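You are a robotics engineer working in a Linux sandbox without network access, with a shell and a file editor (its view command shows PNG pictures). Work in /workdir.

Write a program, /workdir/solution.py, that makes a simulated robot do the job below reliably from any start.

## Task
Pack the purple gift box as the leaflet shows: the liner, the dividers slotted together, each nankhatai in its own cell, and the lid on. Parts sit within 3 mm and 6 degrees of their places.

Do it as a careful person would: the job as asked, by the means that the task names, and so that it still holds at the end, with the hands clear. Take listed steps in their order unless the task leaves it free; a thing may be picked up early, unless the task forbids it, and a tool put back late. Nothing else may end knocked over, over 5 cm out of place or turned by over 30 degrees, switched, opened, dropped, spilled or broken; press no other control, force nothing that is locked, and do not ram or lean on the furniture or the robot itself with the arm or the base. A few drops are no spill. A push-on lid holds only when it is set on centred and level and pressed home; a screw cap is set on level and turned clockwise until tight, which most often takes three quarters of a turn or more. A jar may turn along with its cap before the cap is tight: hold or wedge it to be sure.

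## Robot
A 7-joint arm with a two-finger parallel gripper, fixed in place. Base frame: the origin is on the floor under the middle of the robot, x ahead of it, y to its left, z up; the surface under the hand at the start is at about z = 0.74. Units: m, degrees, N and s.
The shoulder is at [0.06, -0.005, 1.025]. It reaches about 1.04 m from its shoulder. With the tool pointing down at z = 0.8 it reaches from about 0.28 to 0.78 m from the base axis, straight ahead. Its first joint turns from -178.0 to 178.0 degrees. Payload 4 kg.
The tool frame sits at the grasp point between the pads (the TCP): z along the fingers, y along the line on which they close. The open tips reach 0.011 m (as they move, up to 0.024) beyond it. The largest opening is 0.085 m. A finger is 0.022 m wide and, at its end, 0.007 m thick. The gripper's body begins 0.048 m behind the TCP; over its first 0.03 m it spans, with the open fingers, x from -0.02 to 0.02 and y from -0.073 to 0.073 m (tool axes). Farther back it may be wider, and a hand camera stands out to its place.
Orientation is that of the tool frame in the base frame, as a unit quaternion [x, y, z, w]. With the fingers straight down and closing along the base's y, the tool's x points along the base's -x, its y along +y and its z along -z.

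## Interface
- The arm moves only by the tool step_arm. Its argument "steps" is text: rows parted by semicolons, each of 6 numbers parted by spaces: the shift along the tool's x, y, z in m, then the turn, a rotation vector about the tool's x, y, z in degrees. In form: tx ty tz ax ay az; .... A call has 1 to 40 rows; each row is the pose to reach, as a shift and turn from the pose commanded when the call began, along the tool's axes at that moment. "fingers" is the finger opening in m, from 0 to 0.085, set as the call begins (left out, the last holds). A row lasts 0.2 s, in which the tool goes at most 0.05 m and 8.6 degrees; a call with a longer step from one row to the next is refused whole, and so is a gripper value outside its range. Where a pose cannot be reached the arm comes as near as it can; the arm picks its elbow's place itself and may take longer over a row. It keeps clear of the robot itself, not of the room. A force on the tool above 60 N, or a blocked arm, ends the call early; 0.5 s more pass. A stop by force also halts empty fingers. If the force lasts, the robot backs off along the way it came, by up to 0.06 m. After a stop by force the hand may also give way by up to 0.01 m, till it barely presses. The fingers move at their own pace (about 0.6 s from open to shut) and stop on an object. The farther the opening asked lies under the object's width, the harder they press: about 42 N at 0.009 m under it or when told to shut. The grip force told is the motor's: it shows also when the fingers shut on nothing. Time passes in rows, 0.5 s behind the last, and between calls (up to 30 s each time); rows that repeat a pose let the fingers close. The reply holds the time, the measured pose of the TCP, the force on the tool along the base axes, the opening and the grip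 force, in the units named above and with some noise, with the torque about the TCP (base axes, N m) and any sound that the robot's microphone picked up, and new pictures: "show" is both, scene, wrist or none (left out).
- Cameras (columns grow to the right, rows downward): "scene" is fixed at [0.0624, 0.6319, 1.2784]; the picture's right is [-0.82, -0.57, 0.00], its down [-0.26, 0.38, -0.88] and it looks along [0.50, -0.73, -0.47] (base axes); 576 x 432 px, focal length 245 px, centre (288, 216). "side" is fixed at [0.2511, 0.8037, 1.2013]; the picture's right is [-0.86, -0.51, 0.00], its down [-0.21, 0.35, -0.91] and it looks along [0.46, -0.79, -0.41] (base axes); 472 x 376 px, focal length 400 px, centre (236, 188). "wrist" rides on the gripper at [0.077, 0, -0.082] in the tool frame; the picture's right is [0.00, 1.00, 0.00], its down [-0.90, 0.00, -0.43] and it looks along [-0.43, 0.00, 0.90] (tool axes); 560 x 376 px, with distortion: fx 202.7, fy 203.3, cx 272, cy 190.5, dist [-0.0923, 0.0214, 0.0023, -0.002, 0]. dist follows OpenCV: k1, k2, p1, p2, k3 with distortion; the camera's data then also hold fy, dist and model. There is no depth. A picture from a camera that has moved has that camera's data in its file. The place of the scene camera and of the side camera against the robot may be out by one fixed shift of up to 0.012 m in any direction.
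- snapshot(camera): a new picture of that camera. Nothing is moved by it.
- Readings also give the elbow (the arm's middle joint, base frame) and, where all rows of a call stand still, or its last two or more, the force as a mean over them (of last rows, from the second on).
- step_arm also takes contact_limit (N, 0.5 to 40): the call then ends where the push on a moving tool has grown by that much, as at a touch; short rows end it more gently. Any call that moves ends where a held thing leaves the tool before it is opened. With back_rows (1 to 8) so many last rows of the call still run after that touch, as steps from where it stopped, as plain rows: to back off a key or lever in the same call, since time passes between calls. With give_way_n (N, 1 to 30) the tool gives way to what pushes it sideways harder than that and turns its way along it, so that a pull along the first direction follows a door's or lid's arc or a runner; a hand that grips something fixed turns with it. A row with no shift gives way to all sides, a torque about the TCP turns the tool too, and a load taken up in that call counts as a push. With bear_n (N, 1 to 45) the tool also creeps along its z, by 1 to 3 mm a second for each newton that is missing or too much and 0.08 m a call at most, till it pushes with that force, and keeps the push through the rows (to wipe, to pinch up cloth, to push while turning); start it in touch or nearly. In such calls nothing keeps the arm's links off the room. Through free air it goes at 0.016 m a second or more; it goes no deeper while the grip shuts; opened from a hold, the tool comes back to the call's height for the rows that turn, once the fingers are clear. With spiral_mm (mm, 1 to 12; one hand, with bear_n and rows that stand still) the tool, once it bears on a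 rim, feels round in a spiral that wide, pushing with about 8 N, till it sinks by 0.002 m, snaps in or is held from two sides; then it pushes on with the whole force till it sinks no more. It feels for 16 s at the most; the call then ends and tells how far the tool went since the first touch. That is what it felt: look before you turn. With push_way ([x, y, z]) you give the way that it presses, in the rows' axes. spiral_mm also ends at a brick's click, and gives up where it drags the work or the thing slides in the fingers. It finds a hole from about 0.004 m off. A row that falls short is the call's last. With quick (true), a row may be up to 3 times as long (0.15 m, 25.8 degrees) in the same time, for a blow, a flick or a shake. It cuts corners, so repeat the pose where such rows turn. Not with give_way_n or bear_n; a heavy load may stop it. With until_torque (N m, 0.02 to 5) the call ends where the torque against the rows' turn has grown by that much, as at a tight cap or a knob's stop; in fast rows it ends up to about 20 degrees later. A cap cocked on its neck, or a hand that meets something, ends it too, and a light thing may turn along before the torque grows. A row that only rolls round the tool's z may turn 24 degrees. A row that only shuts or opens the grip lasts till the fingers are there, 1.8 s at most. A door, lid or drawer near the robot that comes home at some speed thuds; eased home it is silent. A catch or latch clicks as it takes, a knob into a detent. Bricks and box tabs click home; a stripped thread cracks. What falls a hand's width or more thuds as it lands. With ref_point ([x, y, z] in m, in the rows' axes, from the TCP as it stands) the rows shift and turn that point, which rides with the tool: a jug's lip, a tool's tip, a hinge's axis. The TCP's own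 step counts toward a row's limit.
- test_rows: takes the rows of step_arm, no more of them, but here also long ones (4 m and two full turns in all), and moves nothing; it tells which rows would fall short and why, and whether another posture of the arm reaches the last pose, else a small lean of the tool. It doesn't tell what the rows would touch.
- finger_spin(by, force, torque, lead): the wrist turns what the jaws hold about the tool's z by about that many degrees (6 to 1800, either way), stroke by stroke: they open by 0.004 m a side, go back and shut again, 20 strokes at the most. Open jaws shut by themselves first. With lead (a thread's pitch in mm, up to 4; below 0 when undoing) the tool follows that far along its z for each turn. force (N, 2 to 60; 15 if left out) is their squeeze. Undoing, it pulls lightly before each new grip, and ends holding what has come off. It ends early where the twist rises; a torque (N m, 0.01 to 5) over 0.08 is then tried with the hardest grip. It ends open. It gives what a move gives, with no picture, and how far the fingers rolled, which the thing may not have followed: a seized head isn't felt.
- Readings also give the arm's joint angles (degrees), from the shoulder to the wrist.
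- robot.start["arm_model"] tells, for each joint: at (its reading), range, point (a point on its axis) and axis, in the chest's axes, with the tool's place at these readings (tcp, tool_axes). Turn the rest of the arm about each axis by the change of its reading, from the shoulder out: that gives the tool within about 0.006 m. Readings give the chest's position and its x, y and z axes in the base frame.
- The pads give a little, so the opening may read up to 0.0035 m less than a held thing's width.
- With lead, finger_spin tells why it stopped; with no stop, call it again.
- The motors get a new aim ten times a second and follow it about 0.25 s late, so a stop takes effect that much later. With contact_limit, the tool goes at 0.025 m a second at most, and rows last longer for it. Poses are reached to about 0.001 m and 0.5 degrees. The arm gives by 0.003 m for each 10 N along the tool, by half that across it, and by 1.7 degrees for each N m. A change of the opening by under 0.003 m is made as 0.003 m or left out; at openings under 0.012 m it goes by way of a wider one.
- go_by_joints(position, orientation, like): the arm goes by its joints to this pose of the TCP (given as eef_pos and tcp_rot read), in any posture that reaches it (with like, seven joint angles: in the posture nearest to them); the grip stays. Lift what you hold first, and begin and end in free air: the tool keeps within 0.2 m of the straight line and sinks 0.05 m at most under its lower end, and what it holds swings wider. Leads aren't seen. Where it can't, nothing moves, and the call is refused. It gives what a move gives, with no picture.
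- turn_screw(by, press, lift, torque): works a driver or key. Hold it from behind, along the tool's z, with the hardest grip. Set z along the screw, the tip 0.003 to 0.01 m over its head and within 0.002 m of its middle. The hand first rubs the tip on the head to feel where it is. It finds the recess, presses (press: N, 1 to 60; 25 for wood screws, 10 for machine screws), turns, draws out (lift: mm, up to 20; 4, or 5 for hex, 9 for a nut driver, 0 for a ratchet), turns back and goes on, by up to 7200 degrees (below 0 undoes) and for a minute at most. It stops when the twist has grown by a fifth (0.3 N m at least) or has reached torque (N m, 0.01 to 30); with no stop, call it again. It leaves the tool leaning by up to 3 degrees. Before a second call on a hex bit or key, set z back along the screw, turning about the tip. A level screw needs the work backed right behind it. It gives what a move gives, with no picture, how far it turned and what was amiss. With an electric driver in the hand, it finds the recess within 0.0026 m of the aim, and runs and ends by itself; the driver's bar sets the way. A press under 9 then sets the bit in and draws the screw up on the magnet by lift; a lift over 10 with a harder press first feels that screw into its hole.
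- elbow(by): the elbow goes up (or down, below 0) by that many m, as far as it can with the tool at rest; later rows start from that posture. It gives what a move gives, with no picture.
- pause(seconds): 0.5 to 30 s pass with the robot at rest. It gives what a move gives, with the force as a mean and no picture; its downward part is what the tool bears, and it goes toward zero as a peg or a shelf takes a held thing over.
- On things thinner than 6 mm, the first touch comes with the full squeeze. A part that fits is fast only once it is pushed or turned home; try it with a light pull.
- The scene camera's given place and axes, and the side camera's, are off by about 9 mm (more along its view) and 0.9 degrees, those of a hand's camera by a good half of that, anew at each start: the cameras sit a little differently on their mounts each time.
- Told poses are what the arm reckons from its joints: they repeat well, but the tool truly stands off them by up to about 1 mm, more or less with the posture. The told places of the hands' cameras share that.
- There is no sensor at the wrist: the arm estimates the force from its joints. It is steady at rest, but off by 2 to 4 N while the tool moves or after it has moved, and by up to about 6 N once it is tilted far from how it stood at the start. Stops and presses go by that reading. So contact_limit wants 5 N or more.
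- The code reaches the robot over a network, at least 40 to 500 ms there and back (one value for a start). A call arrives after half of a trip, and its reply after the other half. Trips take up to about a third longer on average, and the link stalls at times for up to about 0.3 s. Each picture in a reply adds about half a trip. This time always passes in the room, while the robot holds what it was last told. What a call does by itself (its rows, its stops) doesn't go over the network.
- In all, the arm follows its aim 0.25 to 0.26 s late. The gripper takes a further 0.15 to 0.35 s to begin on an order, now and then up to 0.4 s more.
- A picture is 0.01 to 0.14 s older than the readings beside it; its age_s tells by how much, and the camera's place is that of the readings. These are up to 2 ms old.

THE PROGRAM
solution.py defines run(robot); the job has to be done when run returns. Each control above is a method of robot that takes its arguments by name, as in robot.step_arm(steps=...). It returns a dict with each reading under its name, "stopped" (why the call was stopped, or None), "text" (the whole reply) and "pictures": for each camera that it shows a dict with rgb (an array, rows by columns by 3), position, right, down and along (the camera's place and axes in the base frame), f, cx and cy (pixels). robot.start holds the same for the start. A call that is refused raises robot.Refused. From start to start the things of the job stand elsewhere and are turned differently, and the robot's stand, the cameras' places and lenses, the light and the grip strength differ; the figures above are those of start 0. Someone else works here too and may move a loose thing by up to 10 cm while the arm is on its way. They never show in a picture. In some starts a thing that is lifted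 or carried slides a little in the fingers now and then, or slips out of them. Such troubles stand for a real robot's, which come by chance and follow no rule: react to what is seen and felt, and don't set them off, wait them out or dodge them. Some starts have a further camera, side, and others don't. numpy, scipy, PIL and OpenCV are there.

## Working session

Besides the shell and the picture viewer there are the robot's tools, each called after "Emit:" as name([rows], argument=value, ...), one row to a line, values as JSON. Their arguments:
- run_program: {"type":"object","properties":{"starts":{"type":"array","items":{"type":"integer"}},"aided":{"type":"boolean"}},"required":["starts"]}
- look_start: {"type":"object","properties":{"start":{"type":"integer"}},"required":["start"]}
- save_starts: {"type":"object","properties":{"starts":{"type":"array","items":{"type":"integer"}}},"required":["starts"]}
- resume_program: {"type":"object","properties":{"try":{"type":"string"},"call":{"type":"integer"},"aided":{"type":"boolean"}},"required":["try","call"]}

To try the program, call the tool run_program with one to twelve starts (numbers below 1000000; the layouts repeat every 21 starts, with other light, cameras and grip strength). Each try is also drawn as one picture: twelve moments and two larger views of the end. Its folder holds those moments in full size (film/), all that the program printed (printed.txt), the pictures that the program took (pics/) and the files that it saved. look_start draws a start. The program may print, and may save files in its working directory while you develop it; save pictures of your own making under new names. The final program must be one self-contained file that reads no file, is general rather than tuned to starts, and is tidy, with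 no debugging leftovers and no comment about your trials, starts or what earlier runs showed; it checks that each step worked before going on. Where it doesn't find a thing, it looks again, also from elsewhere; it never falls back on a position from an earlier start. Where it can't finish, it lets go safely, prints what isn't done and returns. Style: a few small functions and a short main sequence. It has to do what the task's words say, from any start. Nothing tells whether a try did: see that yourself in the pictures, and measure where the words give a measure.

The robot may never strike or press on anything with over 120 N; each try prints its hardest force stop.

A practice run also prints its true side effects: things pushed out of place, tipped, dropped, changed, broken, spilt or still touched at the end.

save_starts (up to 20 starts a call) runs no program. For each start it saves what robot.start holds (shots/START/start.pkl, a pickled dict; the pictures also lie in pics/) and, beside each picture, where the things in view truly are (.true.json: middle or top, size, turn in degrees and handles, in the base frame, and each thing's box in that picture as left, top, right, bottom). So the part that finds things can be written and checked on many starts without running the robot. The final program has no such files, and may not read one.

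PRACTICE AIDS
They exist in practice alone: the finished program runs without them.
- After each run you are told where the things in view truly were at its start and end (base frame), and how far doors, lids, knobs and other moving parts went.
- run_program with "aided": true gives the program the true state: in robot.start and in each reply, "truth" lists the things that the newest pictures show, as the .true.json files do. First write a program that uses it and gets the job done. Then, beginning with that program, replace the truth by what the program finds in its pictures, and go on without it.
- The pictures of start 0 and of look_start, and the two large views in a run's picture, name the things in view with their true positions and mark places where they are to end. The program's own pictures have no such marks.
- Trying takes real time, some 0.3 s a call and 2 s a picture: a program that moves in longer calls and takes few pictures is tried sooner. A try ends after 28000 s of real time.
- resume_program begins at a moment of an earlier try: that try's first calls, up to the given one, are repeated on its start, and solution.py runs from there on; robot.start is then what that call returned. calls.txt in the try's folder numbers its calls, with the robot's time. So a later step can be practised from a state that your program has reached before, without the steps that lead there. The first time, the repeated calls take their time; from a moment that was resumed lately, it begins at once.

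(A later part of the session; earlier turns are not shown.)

Emit:
run_program(starts=[105,107,109,114], aided=true)

```text
start 105: the program ran to its end; ended at 580 s after 272 calls; force stops 0; side effects: none; picture: runs/028_start105/film.png
truly, at the start (base frame, m): gift box middle [0.728, -0.001, 0.748], turned -85.0 degrees; gold liner middle [0.55, -0.29, 0.752], turned -87.0 degrees; long divider middle [0.608, -0.007, 0.755], turned -90.0 degrees; long divider middle [0.582, -0.007, 0.755], turned -90.0 degrees; short divider middle [0.556, -0.007, 0.755], turned -90.0 degrees; short divider middle [0.53, -0.006, 0.755], turned -90.0 degrees; short divider middle [0.504, -0.006, 0.755], turned -90.0 degrees; pistachio nankhatai middle [0.98, 0.367, 0.754], turned 56.0 degrees; pistachio nankhatai middle [0.677, 0.327, 0.758], turned 120.0 degrees; pistachio nankhatai middle [0.761, 0.335, 0.758], turned -176.0 degrees; pistachio nankhatai middle [0.639, 0.432, 0.754], turned -171.0 degrees; rose nankhatai middle [0.584, 0.26, 0.758], turned -90.0 degrees; rose nankhatai middle [0.652, 0.26, 0.758], turned -90.0 degrees; rose nankhatai middle [0.728, 0.173, 0.758], turned -35.0 degrees; rose nankhatai middle [0.889, 0.313, 0.754], turned -59.0 degrees; cocoa nankhatai middle [0.58, 0.334, 0.758], turned 20.0 degrees
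truly, at the end (base frame, m): gift box middle [0.728, -0.001, 0.748], turned -85.0 degrees; gold liner middle [0.728, -0.001, 0.756], turned -86.0 degrees; long divider middle [0.754, 0.002, 0.753], turned 94.0 degrees; long divider middle [0.702, -0.003, 0.753], turned -86.0 degrees; short divider middle [0.728, 0.0, 0.753], turned 5.0 degrees; short divider middle [0.731, -0.052, 0.753], turned 5.0 degrees; short divider middle [0.724, 0.051, 0.753], turned 4.0 degrees; pistachio nankhatai middle [0.98, 0.367, 0.754], turned 56.0 degrees; pistachio nankhatai middle [0.677, 0.327, 0.758], turned 120.0 degrees; pistachio nankhatai middle [0.761, 0.335, 0.758], turned -176.0 degrees; pistachio nankhatai middle [0.639, 0.432, 0.754], turned -171.0 degrees; rose nankhatai middle [0.584, 0.26, 0.758], turned -90.0 degrees; rose nankhatai middle [0.652, 0.26, 0.758], turned -90.0 degrees; rose nankhatai middle [0.728, 0.173, 0.758], turned -35.0 degrees; rose nankhatai middle [0.889, 0.313, 0.754], turned -59.0 degrees; cocoa nankhatai middle [0.58, 0.334, 0.758], turned 20.0 degrees

start 107: the program ran to its end; ended at 601 s after 281 calls; force stops 0; side effects: none; picture: runs/028_start107/film.png
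truly, at the start (base frame, m): gift box middle [0.634, 0.21, 0.748], turned -47.0 degrees; gold liner middle [0.724, -0.12, 0.752], turned -41.0 degrees; long divider middle [0.517, 0.126, 0.755], turned -46.0 degrees; long divider middle [0.498, 0.108, 0.755], turned -46.0 degrees; short divider middle [0.479, 0.09, 0.755], turned -46.0 degrees; short divider middle [0.461, 0.072, 0.755], turned -46.0 degrees; short divider middle [0.442, 0.053, 0.755], turned -46.0 degrees; pistachio nankhatai middle [0.243, 0.466, 0.754], turned -84.0 degrees; pistachio nankhatai middle [0.499, 0.525, 0.754], turned -54.0 degrees; pistachio nankhatai middle [0.28, 0.311, 0.758], turned 81.0 degrees; pistachio nankhatai middle [0.546, 0.369, 0.758], turned -10.0 degrees; rose nankhatai middle [0.335, 0.279, 0.758], turned -45.0 degrees; rose nankhatai middle [0.383, 0.327, 0.758], turned -45.0 degrees; rose nankhatai middle [0.473, 0.415, 0.758], turned -170.0 degrees; rose nankhatai middle [0.356, 0.397, 0.758], turned 3.0 degrees; cocoa nankhatai middle [0.26, 0.21, 0.754], turned -155.0 degrees
truly, at the end (base frame, m): gift box middle [0.634, 0.21, 0.748], turned -48.0 degrees; gold liner middle [0.634, 0.21, 0.756], turned -48.0 degrees; long divider middle [0.654, 0.227, 0.753], turned -48.0 degrees; long divider middle [0.615, 0.192, 0.753], turned 132.0 degrees; short divider middle [0.634, 0.21, 0.753], turned 42.0 degrees; short divider middle [0.599, 0.248, 0.753], turned 42.0 degrees; short divider middle [0.669, 0.171, 0.753], turned 42.0 degrees; pistachio nankhatai middle [0.243, 0.466, 0.754], turned -84.0 degrees; pistachio nankhatai middle [0.499, 0.525, 0.754], turned -54.0 degrees; pistachio nankhatai middle [0.28, 0.311, 0.758], turned 81.0 degrees;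 pistachio nankhatai middle [0.546, 0.369, 0.758], turned -10.0 degrees; rose nankhatai middle [0.335, 0.279, 0.758], turned -45.0 degrees; rose nankhatai middle [0.383, 0.327, 0.758], turned -45.0 degrees; rose nankhatai middle [0.473, 0.415, 0.758], turned -170.0 degrees; rose nankhatai middle [0.356, 0.397, 0.758], turned 3.0 degrees; cocoa nankhatai middle [0.26, 0.21, 0.754], turned -155.0 degrees

start 109: the program ran to its end; ended at 439 s after 209 calls; force stops 0; side effects: gift pistachio broken; picture: runs/028_start109/film.png
truly, at the start (base frame, m): gift box middle [0.647, -0.092, 0.748], turned -95.0 degrees; gold liner middle [0.455, -0.398, 0.752], turned -88.0 degrees; long divider middle [0.503, -0.093, 0.755], turned -89.0 degrees; long divider middle [0.477, -0.093, 0.755], turned -89.0 degrees; short divider middle [0.451, -0.093, 0.755], turned -89.0 degrees; short divider middle [0.425, -0.094, 0.755], turned -89.0 degrees; short divider middle [0.399, -0.094, 0.755], turned -89.0 degrees; pistachio nankhatai middle [0.388, 0.09, 0.754], turned -96.0 degrees; pistachio nankhatai middle [0.491, 0.192, 0.758], turned -67.0 degrees; pistachio nankhatai middle [0.474, 0.292, 0.754], turned -31.0 degrees; pistachio nankhatai middle [0.675, 0.237, 0.758], turned -76.0 degrees; rose nankhatai middle [0.415, 0.194, 0.754], turned 169.0 degrees; rose nankhatai middle [0.552, 0.16, 0.758], turned -90.0 degrees; rose nankhatai middle [0.54, 0.36, 0.754], turned 99.0 degrees; rose nankhatai middle [0.877, 0.29, 0.754], turned -49.0 degrees; cocoa nankhatai middle [0.48, 0.11, 0.758], turned -4.0 degrees
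truly, at the end (base frame, m): gift box middle [0.647, -0.092, 0.748], turned -95.0 degrees; gold liner middle [0.647, -0.092, 0.756], turned -96.0 degrees; long divider middle [0.674, -0.095, 0.753], turned 84.0 degrees; long divider middle [0.622, -0.089, 0.753], turned 84.0 degrees; short divider middle [0.591, -0.541, 0.754], turned 77.0 degrees; short divider middle [0.424, -0.094, 0.755], turned -89.0 degrees; short divider middle [0.398, -0.094, 0.755], turned -89.0 degrees; pistachio nankhatai middle [0.385, 0.093, 0.753], turned -96.0 degrees; pistachio nankhatai middle [0.491, 0.192, 0.758], turned -67.0 degrees; pistachio nankhatai middle [0.474, 0.292, 0.754], turned -31.0 degrees; pistachio nankhatai middle [0.675, 0.237, 0.758], turned -76.0 degrees; rose nankhatai middle [0.415, 0.194, 0.754], turned 169.0 degrees; rose nankhatai middle [0.552, 0.16, 0.758], turned -90.0 degrees; rose nankhatai middle [0.54, 0.36, 0.754], turned 99.0 degrees; rose nankhatai middle [0.877, 0.29, 0.754], turned -49.0 degrees; cocoa nankhatai middle [0.48, 0.11, 0.758], turned -4.0 degrees

start 114: the program ran to its end; ended at 538 s after 247 calls; force stops 0; side effects: none; picture: runs/028_start114/film.png
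truly, at the start (base frame, m): gift box middle [0.621, 0.487, 0.748], turned 3.0 degrees; gold liner middle [0.869, 0.323, 0.752], turned 5.0 degrees; long divider middle [0.613, 0.353, 0.755], turned -5.0 degrees; long divider middle [0.61, 0.327, 0.755], turned -5.0 degrees; short divider middle [0.608, 0.301, 0.755], turned -5.0 degrees; short divider middle [0.606, 0.275, 0.755], turned -5.0 degrees; short divider middle [0.604, 0.249, 0.755], turned -5.0 degrees; pistachio nankhatai middle [0.245, 0.252, 0.754], turned -133.0 degrees; pistachio nankhatai middle [0.23, 0.673, 0.754], turned 73.0 degrees; pistachio nankhatai middle [0.312, 0.268, 0.754], turned -179.0 degrees; pistachio nankhatai middle [0.064, 0.417, 0.754], turned -168.0 degrees; rose nankhatai middle [0.34, 0.334, 0.758], turned 0.0 degrees; rose nankhatai middle [0.34, 0.402, 0.758], turned 0.0 degrees; rose nankhatai middle [0.41, 0.475, 0.758], turned 136.0 degrees; rose nankhatai middle [0.186, 0.426, 0.754], turned 94.0 degrees; cocoa nankhatai middle [0.26, 0.495, 0.758], turned 70.0 degrees
truly, at the end (base frame, m): gift box middle [0.622, 0.487, 0.748], turned 3.0 degrees; gold liner middle [0.623, 0.487, 0.756], turned 3.0 degrees; long divider middle [0.623, 0.461, 0.753], turned 3.0 degrees; long divider middle [0.621, 0.513, 0.753], turned 3.0 degrees; short divider middle [0.864, 0.329, 0.749], turned 3.0 degrees; short divider middle [0.602, 0.283, 0.755], turned -8.0 degrees; short divider middle [0.598, 0.257, 0.755], turned -8.0 degrees; pistachio nankhatai middle [0.245, 0.252, 0.754], turned -133.0 degrees; pistachio nankhatai middle [0.23, 0.673, 0.754], turned 73.0 degrees; pistachio nankhatai middle [0.312, 0.268, 0.754], turned -179.0 degrees; pistachio nankhatai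 middle [0.064, 0.417, 0.754], turned -168.0 degrees; rose nankhatai middle [0.34, 0.334, 0.758], turned 0.0 degrees; rose nankhatai middle [0.34, 0.402, 0.758], turned 0.0 degrees; rose nankhatai middle [0.41, 0.475, 0.758], turned 136.0 degrees; rose nankhatai middle [0.186, 0.426, 0.754], turned 94.0 degrees; cocoa nankhatai middle [0.26, 0.495, 0.758], turned 70.0 degrees
```

```bash
cd /workdir && python3 dev/sn.py 028 | cut -c1-700
```

```text
##### 028_start105
[10]liner 
[26]long drop ND [41]STAND(0.85/0.18 z764 t0) grip(0 8.0 0 d9 L42) gap2.1/33.8N [56]STAND(0.71/0.17 z757 t0) 
[73]long drop ND [88]LIE(0.86/0.23 z757 t0) grip(0 8.0 0 d0 L42) gap17.8/10.9N top2.1 [108]STAND(0.73/0.18 z757 t0) 
[123]short drop ND [139]LIE(0.90/0.36 z756 t0) grip(0 8.0 0 d0 L42) gap17.8/11.2N top2.1 [159]STAND(0.77/0.18 z757 t0) 
[175]short drop ND [191]STAND(0.88/0.17 z772 t0) grip(0 8.0 0 d9 L42) gap2.1/34.3N [206]STAND(0.77/0.18 z757 t0) 
[220]short drop ND [236]LIE(0.89/0.36 z756 t0) grip(0 8.0 0 d0 L42) gap17.8/10.9N top2.1 [256]STAND(0.77/0.18 z757 t0)
##### 028_start107
[21]liner 
[38]long drop ND [54]STAND(0.80/0.17 z758 t0) grip(0 8.0 0 d9 L42) gap1.9/25.7N [69]STAND(0.73/0.12 z757 t0) 
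[82]long drop ND [98]LIE(0.78/0.16 z743 t0) DRAG(z746 14mm) 8.9N -0.5 [108]LIE(0.77/0.18 z743 t1) grip(0 8.0 0 d0 L28) gap18.1/6.0N top1.9 stop [129]STAND(0.74/0.14 z757 t0) 
[144]short drop ND [159]LIE(0.88/0.27 z756 t0) grip(0 8.0 0 d0 L42) gap18.1/5.8N top1.9 [179]STAND(0.79/0.17 z758 t0) 
[192]short drop ND [207]STAND(0.86/0.18 z764 t1) grip(0 8.0 0 d9 L35) gap1.9/25.5N [222]STAND(0.80/0.17 z757 t0) 
[235]short drop ND [251]STAND(0.88/0.18 z764 t0) grip(0 8.0 0 d9 L42) gap1.9/25.2N [266]STAND(0.79/0.17 z757 t0)
##### 028_start109
[10]liner 
[28]long drop ND [43]STAND(0.84/0.16 z764 t0) grip(0 8.0 0 d9 L42) gap1.9/33.4N [58]STAND(0.72/0.17 z758 t0) 
[77]long drop ND [92]LIE(0.83/0.20 z757 t0) grip(91 8.0 0 d0 L42) gap18.0/7.6N [105]LIE(0.78/0.20 z743 t0) [109]LIE(0.79/0.19 z743 t0) grip(0 8.0 0 d0 L42) gap18.0/7.3N top1.9 [129]STAND(0.73/0.17 z758 t0) 
[142]short drop ND [158]LIE(0.84/0.25 z754 t5) grip(0 8.0 0 d0 L42) gap18.0/7.7N stop [165] TROUBLE short divider: the arm stopped short: stopped in row 23: the arm was blocked ND [175]LIE(0.82/0.20 z742 t0) grip(0 8.0 0 d0 L42) gap18.0/8.8N top0.0 [191]STAND(0.10/-0.01 z744 t2) [195]STAND(0.07/0.04 z749 t7) [199]STAND(0.33/0.08 z745 t0) [203]STAND(0.15/0.07 z769 t3) [203] TROUBLE short divider: it is not to be seen ND [207] Stopped, as the short divider did not work. Not done: short divider; short divider;
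##### 028_start114
[10]liner 
[24]long drop ND [40]LIE(0.83/0.19 z757 t1) DRAG(z757 12mm) 3.9N -1.8 [50]LIE(0.83/0.22 z757 t0) grip(0 5.0 -3 d0 L42) gap15.4/0.7N [60]LIE(0.83/0.19 z756 t0) grip(-65 5.0 -3 d0 L42) gap15.7/0.6N [70]LIE(0.83/0.18 z756 t0) DRAG(z756 12mm) 3.9N -0.7 [80]LIE(0.83/0.19 z756 t0) grip(-13 5.0 -3 d0 L42) gap17.9/8.9N [93]LIE(0.79/0.19 z742 t0) grip(0 8.0 0 d0 L42) gap17.9/7.2N top1.9 [113]STAND(0.75/0.16 z757 t0) 
[128]long drop ND [144]STAND(0.76/0.15 z758 t0) grip(0 8.0 0 d9 L42) gap1.9/37.0N [159]STAND(0.76/0.16 z757 t1) 
[177]short drop ND [193]LIE(0.78/0.19 z748 t3) grip(0 8.0 0 d0 L42) gap18.2/8.1N top1.9 [213]STAND(0.80/0.16 z757 t0) stop [219] TROUBLE short divider: the arm stopped short: out of reach ND [231]STAND(0.80/0.17 z757 t0) stop [237] TROUBLE short divider: the arm stopped short: out of reach ND [245] Stopped, as the short divider did not work. Not done: short divider; short divider;
```

```bash
cd /workdir && wc -l src/*.py && cat src/a_geom.py src/b_view.py
```

```text
  141 src/a_geom.py
  163 src/b_view.py
  164 src/c_edges.py
  146 src/d_arm.py
  228 src/e_bench.py
  243 src/f_parts.py
  220 src/f_strays.py
  271 src/g_cakes.py
   42 src/h_main.py
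 1618 total
"""Packs the gift box: liner, long and short dividers, twelve nankhatai, lid."""
from functools import cache
from itertools import product

import cv2
import numpy as np
from scipy.ndimage import gaussian_filter1d, map_coordinates
from scipy.optimize import least_squares
from scipy.spatial.transform import Rotation

# ---------------------------------------------------------------- the parts (m)
TABLE = 0.74
BOX = (0.220, 0.168, 0.016)
LINER = (0.2126, 0.1606, 0.024)
LID = (0.220, 0.168, 0.023)
LONG, SHORT = (0.205, 0.002, 0.018), (0.153, 0.002, 0.018)
RACK = (0.21, 0.13, 0.006)
LEAFLET = (0.427, 0.30)
SLOPE = np.array([0.0, 0.5, 0.866])  # up the leaflet's face, in its own frame
CAKE = (0.042, 0.042, 0.028)
WALL, FLOOR = 0.003, 0.004
PITCH = 0.052
UP = np.array([0.0, 0.0, 1.0])


class Trouble(Exception):
    """A step that did not work."""


# ---------------------------------------------------------------- poses as 4 x 4 matrices
def pose(p=(0, 0, 0), turn=(0, 0, 0)):
    """A shift and a turn (rotation vector, degrees), or an array of them."""
    p, turn = np.broadcast_arrays(np.asarray(p, float), np.asarray(turn, float))
    T = np.zeros((*p.shape[:-1], 4, 4))
    T[..., :3, :3] = Rotation.from_rotvec(turn.reshape(-1, 3).copy(), degrees=True).as_matrix().reshape(*p.shape, 3)
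    T[..., :3, 3], T[..., 3, 3] = p, 1
    return T


def level(p, yaw):
    return pose(p, np.multiply.outer(yaw, UP))


def hand(p, heading, lean=0.0):
    """The tool with its camera side toward heading, the fingers leaning that way from straight down."""
    return level(p, heading) @ pose(turn=(0, -lean, 0)) @ pose(turn=(180, 0, 0))


def pinch(p, heading, lean, gap):
    """The tool with its finger tips, at this opening, on either side of p."""
    return hand(p, heading, lean) @ pose((0, 0, -tip_of(gap)))


def inv(T):
    return np.linalg.inv(T)


def at(T, points):
    return np.asarray(points, float) @ T[:3, :3].T + T[:3, 3]


def raised(T, dz):
    return pose((0, 0, dz)) @ T


def turn_of(T):
    return Rotation.from_matrix(T[:3, :3]).as_rotvec(degrees=True)


def yaw_of(T):
    return np.degrees(np.arctan2(T[1, 0], T[0, 0]))


def tilt_of(T):
    return np.degrees(np.arccos(min(T[2, 2], 1.0)))


def wrap(angle, period=360.0):
    return (angle + period / 2) % period - period / 2


def norm(v):
    return np.linalg.norm(v, axis=-1)


def tip_of(gap):
    """How far the finger tips reach beyond the TCP at this opening."""
    return np.sqrt(0.0575 ** 2 - (gap / 2 - 0.0057) ** 2) - 0.033


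def hand_blocks(gap):
    """The fingers, their links and the palm as (low, high) corners in the tool frame."""
    y, z = gap / 2, tip_of(gap)
    blocks = [((-0.02, -0.04, -0.085), (0.02, 0.04, -0.048))]
    for x, y0, y1, z0, z1 in ((0.011, y, y + 0.008, z - 0.018, z), (0.011, y, y + 0.013, z - 0.036, z - 0.018),
                              (0.0195, y - 0.002, y + 0.03, z - 0.06, z - 0.036),
                              (0.0195, min(y, 0.012), 0.073, -0.085, z - 0.052)):
        blocks += [((-x, y0, z0), (x, y1, z1)), ((-x, -y1, z0), (x, -y0, z1))]
    return blocks


@cache
def hand_points(gap):
    """Points all over the hand, its camera and the wrist."""
    blocks = hand_blocks(gap) + [((0.04, -0.025, -0.115), (0.112, 0.025, -0.068)),
                                 ((-0.058, -0.02, -0.125), (0.04, 0.02, -0.082)),
                                 ((0.0, -0.046, -0.16), (0.085, 0.046, -0.125)),
                                 ((-0.042, -0.042, -0.3), (0.042, 0.042, -0.085))]
    points = []
    for low, high in blocks:
        spacing = 0.006 if high[2] > -0.02 else 0.014
        ticks = [np.linspace(a, b, 2 + int((b - a) / spacing)) for a, b in zip(low, high)]
        grid = np.stack(np.meshgrid(*ticks), -1).reshape(-1, 3)
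        points.append(grid[np.any((grid == low) | (grid == high), 1)])
    return np.concatenate(points)


def corners(size):
    return np.array([(x * size[0] / 2, y * size[1] / 2, 0) for x in (-1, 1) for y in (-1, 1)])


def solid_blocks(size):
    return [((-size[0] / 2, -size[1] / 2, 0), (size[0] / 2, size[1] / 2, size[2]))]


def wall_blocks(size):
    a, b, h = size[0] / 2, size[1] / 2, size[2]
    return [((-a, -b, 0), (a, WALL - b, h)), ((-a, b - WALL, 0), (a, b, h)),
            ((-a, -b, 0), (WALL - a, b, h)), ((a - WALL, -b, 0), (a, b, h))]


def shadowed(eye, points, T, blocks, margin):
    """Which points the blocks (in frame T) hide from the eye."""
    origin = at(inv(T), eye)
    way = at(inv(T), points) - origin + 1e-12
    hit = np.zeros(way.shape[:-1], bool)
    for low, high in blocks:
        a, b = (np.array(low) - margin - origin) / way, (np.array(high) + margin - origin) / way
        near, far = np.minimum(a, b).max(-1), np.maximum(a, b).min(-1)
        hit |= (near < far) & (near < 1) & (far > 0)
    return hit


# ---------------------------------------------------------------- pictures
class Eye:
    """The hand camera's mount and white balance, both refined while the job runs."""

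    def __init__(self):
        self.told = self.mount = pose((0.077, 0, -0.0817), (0, -25.5, 0)) @ pose(turn=(0, 0, 90))
        self.white = np.ones(3, np.float32)


def tool_of(reply):
    return pose(reply['eef_pos'], Rotation.from_quat(reply['tcp_rot']).as_rotvec(degrees=True))


def camera_of(picture):
    axes = np.c_[picture['right'], picture['down'], picture['along']]
    return pose(picture['position'], Rotation.from_matrix(axes).as_rotvec(degrees=True))


def chroma(rgb):
    """Log ratios red/green and blue/green, and the log of green."""
    logs = np.log(rgb + 6)
    return logs[..., 0] - logs[..., 1], logs[..., 2] - logs[..., 1], logs[..., 1]


class View:
    """A picture of the hand camera, with the tool's pose."""

    def __init__(self, reply, eye):
        self.picture, self.eye = reply['pictures']['wrist'], eye
        self.raw = self.picture['rgb'].astype(np.float32)
        self.gap = reply['finger_gap']
        self.reading = tool_of(reply)

    @property
    def tool(self):
        T = camera_of(self.picture) @ inv(self.eye.told)  # the camera's axes are told more finely
        T[:3, 3] = self.reading[:3, 3]
        return T

    @property
    def camera(self):
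        return self.tool @ self.eye.mount

    @property
    def rgb(self):
        return (self.raw + 6) * self.eye.white - 6

    def pixels(self, local):
        """Pixels of points given in the camera's frame; far outside for those behind it."""
        p = self.picture
        depth = np.maximum(local[..., 2], 1e-3)
        x, y = local[..., 0] / depth, local[..., 1] / depth
        k1, k2, p1, p2, k3 = p.get('dist', np.zeros(5))
        r = x * x + y * y
        s = 1 + r * (k1 + r * (k2 + r * k3))
        return np.stack([p['cx'] + p['f'] * (x * s + 2 * p1 * x * y + p2 * (r + 2 * x * x)),
                         p['cy'] + p.get('fy', p['f']) * (y * s + p1 * (r + 2 * y * y) + 2 * p2 * x * y)], -1)

    def project(self, points):
        return self.pixels(at(inv(self.camera), points))

    def framed(self, points, border=4):
        uv = self.project(points)
        return np.all((uv > border) & (uv < np.array(self.raw.shape[1::-1]) - 1 - border), -1)

    def sees(self, points, screens=(), border=4):
        """Which points are in the picture and hidden neither by the hand nor by screens (pose, blocks, margin)."""
        seen = self.framed(points, border)
        for T, blocks, margin in [(self.tool, hand_blocks(self.gap), 0.002), *screens]:
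            seen[seen] = ~shadowed(self.camera[:3, 3], points[seen], T, blocks, margin)
        return seen

    def hand_mask(self):
        """The pixels that the hand covers, and the picture's border."""
        mask = np.ones(self.raw.shape[:2], np.uint8)
        mask[2:-2, 2:-2] = 0
        for block in hand_blocks(self.gap):
            points = at(self.tool, np.stack(np.meshgrid(*np.linspace(*block, 6).T), -1).reshape(-1, 3))
            if (near := self.framed(points, -60)).any():
                cv2.fillConvexPoly(mask, cv2.convexHull(np.int32(self.project(points[near]))), 1)
        return cv2.dilate(mask, np.ones((5, 5))) > 0

    def sample(self, image, points):
        uv = np.clip(self.project(points), -9, 9999).astype(np.float32)
        return cv2.remap(image, uv[..., 0], uv[..., 1], cv2.INTER_LINEAR, borderMode=cv2.BORDER_REPLICATE)

    def tones(self, blur):
        """The picture's chroma, its light as against the table's, and where the table shows."""
        a, b, light = chroma(np.maximum(cv2.GaussianBlur(self.rgb, (0, 0), blur), 0))
        table = (np.hypot(a + 0.15, b + 0.07) < 0.1) & (a < -0.07) & (light > 3.5)
        return a, b, light - (np.median(light[table]) if table.sum() > 2000 else 4.8), table

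    def colours(self):
        """Masks of the colours that the things have."""
        a, b, light, table = self.tones(0.8)
        return dict(
            table=table,
            purple=(a > 0.15) & (b > 0.3 * a) & (light < -0.25),
            gold=(b < -0.35) & (a > -0.02) & (a < -0.3 * b),
            brass=(b < -0.2) & (a > -0.02),
            knob=(b < -0.8) & (a > 0.25),
            wood=(a > 0.1) & (b < -1.05 * a) & (b > -3 * a) & (b > -0.7),
            pistachio=(b < -0.3) & (a < -0.02),
            rose=(a > 0.2) & (b > -0.25 * a) & ((b < 0.3 * a) & (light > -0.7) | (a > 0.55) & (b < 0.45 * a)),
            cocoa=(a > 0.14) & (b < -0.3 * a) & (b > -1.05 * a) & (light < -0.1))


def balance(eye, views):
    """Sets the white balance by the table top, the greenest of the large things."""
    a, b, light = chroma(np.concatenate([cv2.blur(v.raw, (5, 5))[::3, ::3] for v in views]))
    a, b = a[light > 3.8], b[light > 3.8]
    green = abs(a + b / 2 - np.percentile(a + b / 2, 8)) < 0.05
    eye.white = np.exp([-0.15 - np.median(a[green]), 0, -0.07 - np.median(b[green])]).astype(np.float32)


class Plan:
    """Colour masks of several views, laid over a level plane and seen from above."""

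    def __init__(self, views, centre, half, height, step, screens=()):
        self.step = step
        ticks = np.arange(-half, half, step)
        x, y = np.meshgrid(centre[0] + ticks, centre[1] + ticks)
        self.points = np.dstack([x, y, np.full_like(x, height)])
        self.masks, total = {}, 1e-6
        for view in views:
            weight = view.sees(self.points, screens) / norm(self.points - view.camera[:3, 3]) ** 6
            total = total + weight
            for name, mask in view.colours().items():
                self.masks[name] = self.masks.get(name, 0) + weight * view.sample(mask.astype(np.float32), self.points)
        self.masks = {name: (mask / total).astype(np.float32) for name, mask in self.masks.items()}
        self.seen = (total > 1e-5).astype(np.float32)

    def rectangle(self, terms, size):
        """The level pose and score of the best match. A term is (image, from, to, weight): the image's mean
        over the band between these two distances outside the rectangle's outline."""
        n = int(np.hypot(*size[:2]) / 2 / self.step) + 8
        x, y = np.meshgrid(*[np.arange(-n, n + 1) * self.step] * 2)
        best = (None, -np.inf)
        for yaw in range(0, 180, 3):
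            c, s = np.cos(np.radians(yaw)), np.sin(np.radians(yaw))
            out = np.maximum(abs(c * x + s * y) - size[0] / 2, abs(c * y - s * x) - size[1] / 2)
            score = 0
            for image, lo, hi, weight in terms:
                band = ((out > lo) & (out <= hi)).astype(np.float32)
                score = score + weight * cv2.filter2D(image, -1, band / band.sum(), borderType=cv2.BORDER_CONSTANT)
            i = np.unravel_index(score.argmax(), score.shape)
            if score[i] > best[1]:
                best = (level((*self.points[i][:2], TABLE), yaw), score[i])
        return best

    def find(self, name):
        m = self.masks
        size, least, terms = {
            'box': (BOX, 0.7, [(m['purple'], -1, 0, 1), (m['purple'], 0.004, 0.016, -0.5), (m['knob'], -1, -0.06, -3)]),
            'lid': (LID, 0.9, [(m['purple'], -0.05, 0, 1), (m['purple'], 0.004, 0.016, -0.5), (m['knob'], -1, -0.06, 2)]),
            'liner': (LINER, 0.5, [(m['brass'], -0.007, 0.004, 1), (m['brass'], -1, -0.025, -1)]),
            'rack': (RACK, 0.4, [(m['wood'], -1, 0, 1), (m['wood'], 0.004, 0.016, -1), (m['table'], 0.004, 0.016, 0.2)]),
        }[name]
        T, score = self.rectangle(terms, size)
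        print('   find', name, '%.2f' % score)  #D
        return T if score > least else None
```

```bash
cd /workdir && cat src/d_arm.py src/e_bench.py
```

```text
# ---------------------------------------------------------------- the arm
HAND_LENGTH = 0.31   # from the wrist's centre to the TCP
REACH = 0.722        # from the shoulder to the wrist's centre, with the elbow still a little bent
FOLDED = 0.3         # the same, with the elbow bent nearly to its end


class Arm:
    def __init__(self, robot):
        self.robot, self.reply = robot, robot.start
        self.aim = self.tool
        self.eye = Eye()
        self.load = np.zeros((0, 3))  # the corners of what the hand holds, in the tool frame
        self.left_at = self.aim       # where it last parted with a thing
        self.shoulder = np.array(robot.start['chest position']) + robot.start['arm_model']['point'][1]

    @property
    def tool(self):
        return tool_of(self.reply)

    @property
    def gap(self):
        return self.reply['finger_gap']

    @property
    def holding(self):
        return len(self.load) > 0 and self.gap > 0.001 and self.reply['finger_force'] > 0.35

    def bearing(self, p):
        return np.degrees(np.arctan2(p[1] - self.shoulder[1], p[0] - self.shoulder[0]))

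    def stretch(self, T):
        return norm(at(T, (0, 0, -HAND_LENGTH)) - self.shoulder)

    def reaches(self, *poses, reach=REACH):
        return all(FOLDED < self.stretch(T) < reach and abs(self.split(T)[3]) < 135 for T in poses)

    def in_reach(self, T, reach=REACH):
        """T, shifted on the level to or from the shoulder as far as the arm needs."""
        arm = at(T, (0, 0, -HAND_LENGTH)) - self.shoulder
        span = np.sqrt(np.maximum(np.square([FOLDED, reach]) - arm[2] ** 2, 0))
        return pose((*(arm[:2] * (np.clip(norm(arm[:2]), *span) / norm(arm[:2]) - 1)), 0)) @ T

    def polar(self, radius, bearing, z):
        return at(level((*self.shoulder[:2], z), bearing), (radius, 0, 0))

    def split(self, T):
        """A pose as wrist x and y, TCP height, heading from the wrist's bearing, and lean (rotation vector)."""
        wrist = at(T, (0, 0, -HAND_LENGTH))
        axis = np.cross(-UP, T[:3, 2])
        lean = axis / max(norm(axis), 1e-9) * np.degrees(np.arccos(np.clip(-T[2, 2], -1, 1)))
        heading = yaw_of(pose(turn=-lean) @ T)
        return np.r_[wrist[:2], T[2, 3], wrap(heading - self.bearing(wrist)), at(level(np.zeros(3), -heading), lean)]

    def join(self, v):
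        T = level(np.zeros(3), self.bearing(v) + v[3]) @ pose(turn=v[4:]) @ pose(turn=(180, 0, 0))
        T[:3, 3] = *(v[:2] + HAND_LENGTH * T[:2, 2]), v[2]
        return T

    def between(self, A, B, pace):
        """Row poses from A to B that stay within reach and never wind the wrist up."""
        a, b = self.split(A), self.split(B)
        for n in range(1, 400):
            poses = [A] + [self.in_reach(self.join(a + (b - a) * i / n), np.inf) for i in range(1, n)] + [B]
            steps = [inv(P) @ Q for P, Q in zip(poses, poses[1:])]
            if all(norm(S[:3, 3]) <= pace * 1.001 and norm(turn_of(S)) <= min(8.2, 400 * pace) for S in steps):
                break
        return poses[1:]

    def step(self, poses, **options):
        """One call. Keeps the aim in step with the pose that the robot has been told. Tells whether it ran to its end."""
        rows = [np.r_[S[:3, 3], turn_of(S)] for S in (inv(self.aim) @ T for T in poses)]
        self.reply = self.robot.step_arm(steps='; '.join(' '.join(f'{v:.6f}' for v in row) for row in rows), **options)
        if self.reply['stopped'] or 'out of reach' in self.reply['text']:
            print('   STOP', self.reply['stopped'], '|', self.reply['text'].split('time:')[0][:200], self.reply['wrist_force'], (self.tool[:3, 3] - poses[-1][:3, 3]) * 1e3)  #D
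            way, gone = (poses[-1] - self.aim)[:3, 3], (self.tool - self.aim)[:3, 3]
            on_line = "row's line" in str(self.reply['stopped'])
            self.aim = pose(way * (way @ gone) / (way @ way + 1e-12)) @ self.aim if on_line else self.tool
            if 'left the tool' in str(self.reply['stopped']):
                self.unload()
                raise Trouble('it slipped out of the fingers')
            return False
        miss = inv(poses[-1]) @ self.tool
        follow = 0 if 'contact_limit' in options else 0.25 / max(1.0, norm(miss[:3, 3]) / 0.0015)
        self.aim = poses[-1] @ pose(follow * miss[:3, 3], follow * turn_of(miss))
        return True

    def attempt(self, *waypoints, pace=0.045, rest=1, show='none', **options):
        """Goes through the waypoints. Tells whether it got to the last."""
        poses = [self.aim]
        for T in waypoints:
            poses += self.between(poses[-1], T, pace)
        poses = poses[1:] + [poses[-1]] * rest
        while poses:
            batch, poses = poses[:30], poses[30:]
            if not self.step(batch, show='none' if poses else show, **options):
                return False
        return True

    def move(self, *waypoints, **options):
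        if not self.attempt(*waypoints, **options):
            raise Trouble(f"the arm stopped short: {self.reply['stopped'] or 'out of reach'}")

    def lower(self, T, limit, **options):
        """Comes down to T by feel. Tells whether it got there; one stop may be the force reading's noise."""
        return any(self.attempt(T, contact_limit=limit, **options) or norm(self.tool[:3, 3] - T[:3, 3]) < 0.0012
                   for _ in range(2))

    def rise(self, height, **options):
        self.move(self.in_reach(raised(self.aim, height), REACH + 0.01), **options)

    def look(self, *waypoints, rest=2, **options):
        self.move(*(waypoints or [self.aim]), rest=rest, show='wrist', **options)
        return View(self.reply, self.eye)

    def grip(self, opening):
        self.step([self.aim] * 5, fingers=opening)

    def unload(self):
        if len(self.load):
            self.load, self.left_at = self.load[:0], self.aim

    def release(self, opening):
        self.unload()
        self.grip(opening)

    def settle(self, T, points, tolerance=0.0003):
        """The joints stick a little: comes to T afresh until these points of the tool stand true in plan."""
        bias = np.zeros(3)
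        for attempt in range(14):
            side = (-1) ** attempt
            aside = pose((0, 0, 0.004)) @ T @ pose((0.002 * side, 0.002 * side, 0), (0, 0, 2.5 * side))
            self.move(aside, pose(bias) @ T, pace=0.01, rest=2)
            miss = (at(self.tool, points) - at(T, points))[:, :2]
            if abs(miss).max() < tolerance * (1 + attempt / 10):
                break
            bias[:2] -= 0.3 * miss.mean(0)
        print('   settle', attempt, (miss * 1e3).round(2).tolist())  #D

    def unfold(self, T):
        """Goes to T with the elbow up and the wrist in the middle of its range."""
        like = [-self.bearing(T[:3, 3]), 10, 0, 100, 0, 40, 0]
        self.reply = self.robot.go_by_joints(position=T[:3, 3].tolist(), like=like,
                                             orientation=Rotation.from_matrix(T[:3, :3]).as_quat().tolist())
        self.aim = T


# ---------------------------------------------------------------- the bench: where things are, and ways between them
CLEAR = TABLE + 0.075   # the hand and its load travel above this height
OVERVIEWS = ((0.43, 32, (60, 20, -20)), (0.36, 14, (-45, 0, 45, 90)), (0.56, 34, (55, 25, -5, -35)))
BLOCKS = dict(box=wall_blocks(BOX) + solid_blocks((*BOX[:2], FLOOR)), liner=wall_blocks(LINER),
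              lid=solid_blocks(LID) + solid_blocks((0.032, 0.032, 0.046)),
              rack=solid_blocks(RACK) + [((x - 0.005, -0.063, 0), (x + 0.005, 0.063, 0.014)) for x in (-0.065, 0.065)])


def ways_to_rest(T):
    """How the liner or the lid may rest after a fall, if it shows at T: on top of something, or aslant."""
    yield from (raised(T, height) for height in (FLOOR, BOX[2], FLOOR + LINER[2]))
    for way in range(0, 360, 45):
        for angle in (7, 12):
            aslant = T @ pose(turn=at(level(np.zeros(3), way), (angle, 0, 0)))
            yield raised(aslant, T[2, 3] - at(aslant, corners(LID))[:, 2].min())


class Bench:
    def __init__(self, arm):
        self.arm, self.where, self.loose = arm, {}, {'liner', 'lid'}
        self.racked, self.seated = [], []  # dividers as (pose, size); the seated ones in the liner's frame
        self.cakes, self.filled = [], []   # loose cakes, and the cells that have theirs
        self.refuge = None                 # the tool pose at which the thing in the hand can be put down

    def dividers(self):
        return self.racked + [(self.where['liner'] @ seat, size) for seat, size in self.seated]

    def solids(self, but=None):
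        """The poses and blocks of the things that a hand has to keep clear of."""
        return ([(T, BLOCKS[name]) for name, T in self.where.items() if name != but]
                + [(T, solid_blocks(size)) for T, size in self.dividers()])

    def overviews(self):
        """Pictures of the whole table; each time it is asked, with more of them from elsewhere."""
        arm, views = self.arm, []
        for radius, lean, bearings in OVERVIEWS:
            if arm.aim[2, 3] < 0.95:
                arm.rise(0.95 - arm.aim[2, 3], fingers=0.085)
            views = views + [arm.look(hand(arm.polar(radius, b, 1.1), b, lean), fingers=0.085) for b in bearings]
            yield views

    def survey(self):
        """Finds the things, and the mount and white balance of the camera."""
        arm = self.arm
        arm.unfold(hand(arm.polar(0.43, 60, 1.1), 60, 32))
        for views in self.overviews():
            balance(arm.eye, views)
            plan = Plan(views, (0.6, 0.1), 0.72, TABLE + 0.012, 0.004)
            self.where = {name: plan.find(name) for name in BLOCKS}
            if all(T is not None for T in self.where.values()) and (close := self.calibrate()):
                self.table = self.where['lid'][2, 3] = self.where['rack'][2, 3] = self.where['box'][2, 3]
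                self.leaflet = find_leaflet(views + close, self.where['box'], self.where['rack'])
                self.clearing = self.bare_spot(plan, (0.24, 0.07), self.where['liner'][:3, 3])
                return list_cakes(self, views, (0.6, 0.25), 0.6)
        raise Trouble('the parts are not all to be seen')

    def calibrate(self):
        """Looks at the box from all round. Gives the pictures if they agree with each other."""
        arm, box = self.arm, self.where['box']
        bearing = arm.bearing(box[:3, 3])
        spot = level(arm.polar(min(norm(box[:2, 3] - arm.shoulder[:2]), 0.72), bearing, 0), bearing)
        views = [arm.look(hand(at(spot, p), bearing + heading, lean)) for p, heading, lean in (
            ((-0.08, 0, 0.89), -100, 0), ((-0.04, -0.04, 0.88), -50, 25), ((-0.01, 0, 0.86), 0, 30),
            ((-0.07, 0, 0.89), 0, 0), ((-0.04, 0.04, 0.88), 50, 25), ((-0.08, 0, 0.89), 100, 0))]
        poses, share = calibrate(arm.eye, views, [(self.where[name], EDGES[name]) for name in ('box', 'liner')])
        self.where['box'], self.where['liner'] = poses
        print('cal', share, (inv(arm.eye.told) @ arm.eye.mount)[:3, 3] * 1e3, poses[0][:3, 3], yaw_of(poses[0]))  #D
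        return views if share > 0.5 else None

    def plan(self, views, centre, half, height, step=0.004):
        """A plan that leaves out what is printed on the leaflet."""
        face = self.leaflet @ pose(turn=(60, 0, 0)) @ pose((0, LEAFLET[1] / 2, -0.002))
        return Plan(views, centre, half, height, step, [(face, solid_blocks((*LEAFLET, 0.002)), 0.001)])

    def bare_spot(self, plan, size, near):
        """The pose of a bare patch of the table in easy reach, and near a point if it can be."""
        radius = norm((plan.points - self.arm.shoulder)[..., :2])
        ahead = at(inv(self.leaflet), plan.points)[..., 1] < -0.1
        ease = np.float32(np.exp(-((radius - 0.55) / 0.25) ** 2) - norm(plan.points - near) + ahead)
        bare = plan.masks['table'] + plan.masks['gold']
        T, score = plan.rectangle([(bare, -1, 0, 1), (bare, 0, 0.03, 0.3), (ease, -1, 0, 0.3)], size)
        print('   bare', '%.2f' % score, T[:3, 3], yaw_of(T))  #D
        return raised(T, self.table - TABLE)

    def spot(self, name, views):
        """Roughly where these views show a thing, turned as nearly as can be as it was; None if they do not."""
        old = self.where[name]
        z = self.table if name in self.loose else old[2, 3]
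        T = self.plan(views, old[:3, 3], min(0.15 + 0.13 * len(views), 0.7), z + 0.014).find(name)
        return None if T is None else level((*T[:2, 3], z), yaw_of(old) + wrap(yaw_of(T) - yaw_of(old), 180))

    def track(self, name, view, screens=()):
        """Measures a thing anew in this view, where it was or else where it shows. Tells whether it did."""
        T, share = fit(view, self.where[name], EDGES[name], FLAT, screens)
        if share < SURE and (rough := self.spot(name, [view])) is not None:
            T, share = best_fit([(T, share), fit(view, rough, EDGES[name], FLAT, screens, WIDE)])
            if share < SURE and name in self.loose:
                fallen = best_fit(fit(view, start, EDGES[name], LOOSE, screens, WIDE) for start in ways_to_rest(rough))
                T, share = fallen if fallen[1] > share + 0.15 else (T, share)
        print('   track', name, '%.2f' % share, (T[:3, 3] - self.where[name][:3, 3]) * 1e3, '%.2f' % wrap(yaw_of(T) - yaw_of(self.where[name])), '%.1f' % tilt_of(T))  #D
        if share > (0.55 if name in self.loose else SEEN):
            self.where[name] = T
            if name == 'liner' and name not in self.loose:
                self.where['box'] = raised(T, -FLOOR)
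            return True
        return False

    def above(self, p, height=0.12):
        """A pose from which the camera looks down on p."""
        bearing = self.arm.bearing(p)
        lean = np.interp(norm(p[:2] - self.arm.shoulder[:2]), (0.25, 0.5, 0.75, 0.98), (-10, 20, 20, 50))
        return self.in_front(hand(at(level(p, bearing), (-0.05, 0, height)), bearing, lean))

    def look_at(self, p, height=0.12):
        return self.look(self.above(p, height), fingers=0.085)

    def searches(self, p, *heights):
        """Ever wider sets of pictures in which to look for a thing that was at p."""
        yield from ([self.look_at(p, height)] for height in (*heights, 0.26))
        yield from self.overviews()

    def locate(self, name):
        """Goes to look at a thing, and searches for it if it is not there. Gives the view that shows it."""
        searches = self.searches(self.where[name][:3, 3])
        for _ in range(7):
            before = self.where[name][:3, 3]
            view = self.look_at(before, 0.13)
            if not self.track(name, view):
                rough = next((T for views in searches if (T := self.spot(name, views)) is not None), None)
                if rough is None:
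                    break
                self.where[name] = rough
            elif norm(self.where[name][:3, 3] - before) < 0.04:
                return view
        raise Trouble(f'the {name} is not to be seen')

    def off_leaflet(self, points):
        """The distance of points from the leaflet and the space behind it."""
        p = at(inv(self.leaflet), points)
        return np.maximum(abs(p[..., 0]) - LEAFLET[0] / 2, p @ np.cross((1, 0, 0), SLOPE))

    def bulk(self, T):
        """Points of the hand and its load with the tool at T."""
        return at(T, np.r_[hand_points(0.085), self.arm.load])

    def in_front(self, T):
        """T, drawn back until the hand is in reach and in front of the leaflet's plane."""
        ahead = at(inv(self.leaflet), self.bulk(T)) @ np.cross((1, 0, 0), SLOPE)
        return self.arm.in_reach(pose(self.leaflet[:3, 1] * min(0.0, ahead.min() - 0.015) / SLOPE[2]) @ T)

    def way(self, T):
        """Waypoints to T: up, across in front of the leaflet, and down."""
        arm = self.arm
        if norm((inv(arm.aim) @ T)[:3, 3]) < 0.035 and norm(turn_of(inv(arm.aim) @ T)) < 8:
            return [T]
        start, end = (raised(P, max(0.0, CLEAR - self.bulk(P)[:, 2].min())) for P in (arm.aim, T))
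        points = [arm.in_reach(start), self.in_front(start), self.in_front(end), arm.in_reach(end)]
        return [P for P, Q in zip(points, [arm.aim] + points) if not np.allclose(P, Q) and not np.allclose(P, T)] + [T]

    def go(self, T, **options):
        self.arm.move(*self.way(T), **options)

    def look(self, T, **options):
        return self.arm.look(*self.way(T), **options)

    def put_down(self):
        if self.arm.holding:
            self.go(raised(self.refuge, 0.025))
            self.arm.lower(self.refuge, 6, pace=0.005)
            if self.arm.gap < WALL - 0.0005:  # lets a divider's foot down on the table, and rights it again
                self.arm.release(0.012)
                self.arm.grip(0.0)

    def let_go(self):
        """Opens the hand and rises."""
        arm = self.arm
        arm.release(min(arm.gap + 0.012, 0.085))
        arm.rise(max(0.0, CLEAR - self.bulk(arm.aim)[:, 2].min()), pace=0.02)


class Relief:
    """How high things stand round a spot, on a millimetre grid."""

    def __init__(self, bench, centre, but=None):
        self.corner, self.maps = centre[:2] - 0.35, {}
        tops = [at(T, corners(np.subtract(high, low))[[0, 1, 3, 2]] + (*np.add(low, high)[:2] / 2, high[2]))
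                for T, blocks in bench.solids(but) for low, high in blocks]
        cakes = [cake.p for cake in bench.cakes if cake is not but] + [at(bench.where['liner'], p) for p in bench.filled]
        circle = np.array([at(level((0, 0, 0), a), (1, 0, 0)) for a in range(0, 360, 15)])
        tops += [p + r * circle + z * UP for p in cakes
                 for r, z in ((0.021, 0.019), (0.0195, 0.022), (0.017, 0.025), (0.013, 0.028))]
        self.heights = np.full((700, 700), TABLE, np.float32)
        for top in sorted(tops, key=lambda top: top[:, 2].max()):
            cv2.fillConvexPoly(self.heights, self.cells(top), float(top[:, 2].max()))

    def cells(self, points):
        return np.round((points[:, :2] - self.corner) * 1000).astype(np.int32)

    def rise(self, points, margin):
        """How far these points have to rise to be clear of all that stands within margin (mm) of them."""
        if margin not in self.maps:
            disc = cv2.getStructuringElement(cv2.MORPH_ELLIPSE, (2 * margin + 1,) * 2)
            self.maps[margin] = cv2.dilate(self.heights, disc)
        j, i = np.clip(self.cells(points), 0, 699).T
        return np.max(self.maps[margin][i, j] - points[:, 2])


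def find_leaflet(views, box, rack):
    """The leaflet's pose. It stands behind the box, as seen from the rack."""
    behind = box if at(inv(box), rack[:3, 3])[1] < 0 else box @ level((0, 0, 0), 180)
    along, up = np.linspace(-1, 1, 15) * LEAFLET[0] / 2, np.linspace(0.01, 0.08, 6)
    rim = [np.outer(along, (1, 0, 0))] + [x * np.array((1, 0, 0)) + np.outer(up, SLOPE) for x in along[[0, -1]]]
    out = np.repeat([-SLOPE, (-1, 0, 0), (1, 0, 0)], [len(r) for r in rim], 0) * 0.008
    poses = np.array([behind @ level((x, y, 0), yaw) for x in np.arange(-0.16, 0.16, 0.008)
                      for y in np.arange(0.08, 0.28, 0.008) for yaw in range(-24, 25, 3)])
    score = 0
    for view in views:
        table = view.colours()['table'].astype(np.float32)
        inner, outer = (np.einsum('nij,kj->nki', poses[:, :3, :3], np.concatenate(rim) + s * out) + poses[:, None, :3, 3]
                        for s in (-1, 1))
        score = score + np.sum((view.sample(table, outer) - view.sample(table, inner)) * view.framed(outer), 1)
    T = poses[score.argmax()]
    view = max(views, key=lambda v: Sighting(v, T, leaflet_edges(), 1).expected.sum())
    T, share = fit(view, T, leaflet_edges())
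    print('leaflet', share, T[:3, 3], yaw_of(T), score.max())  #D
    return T
```

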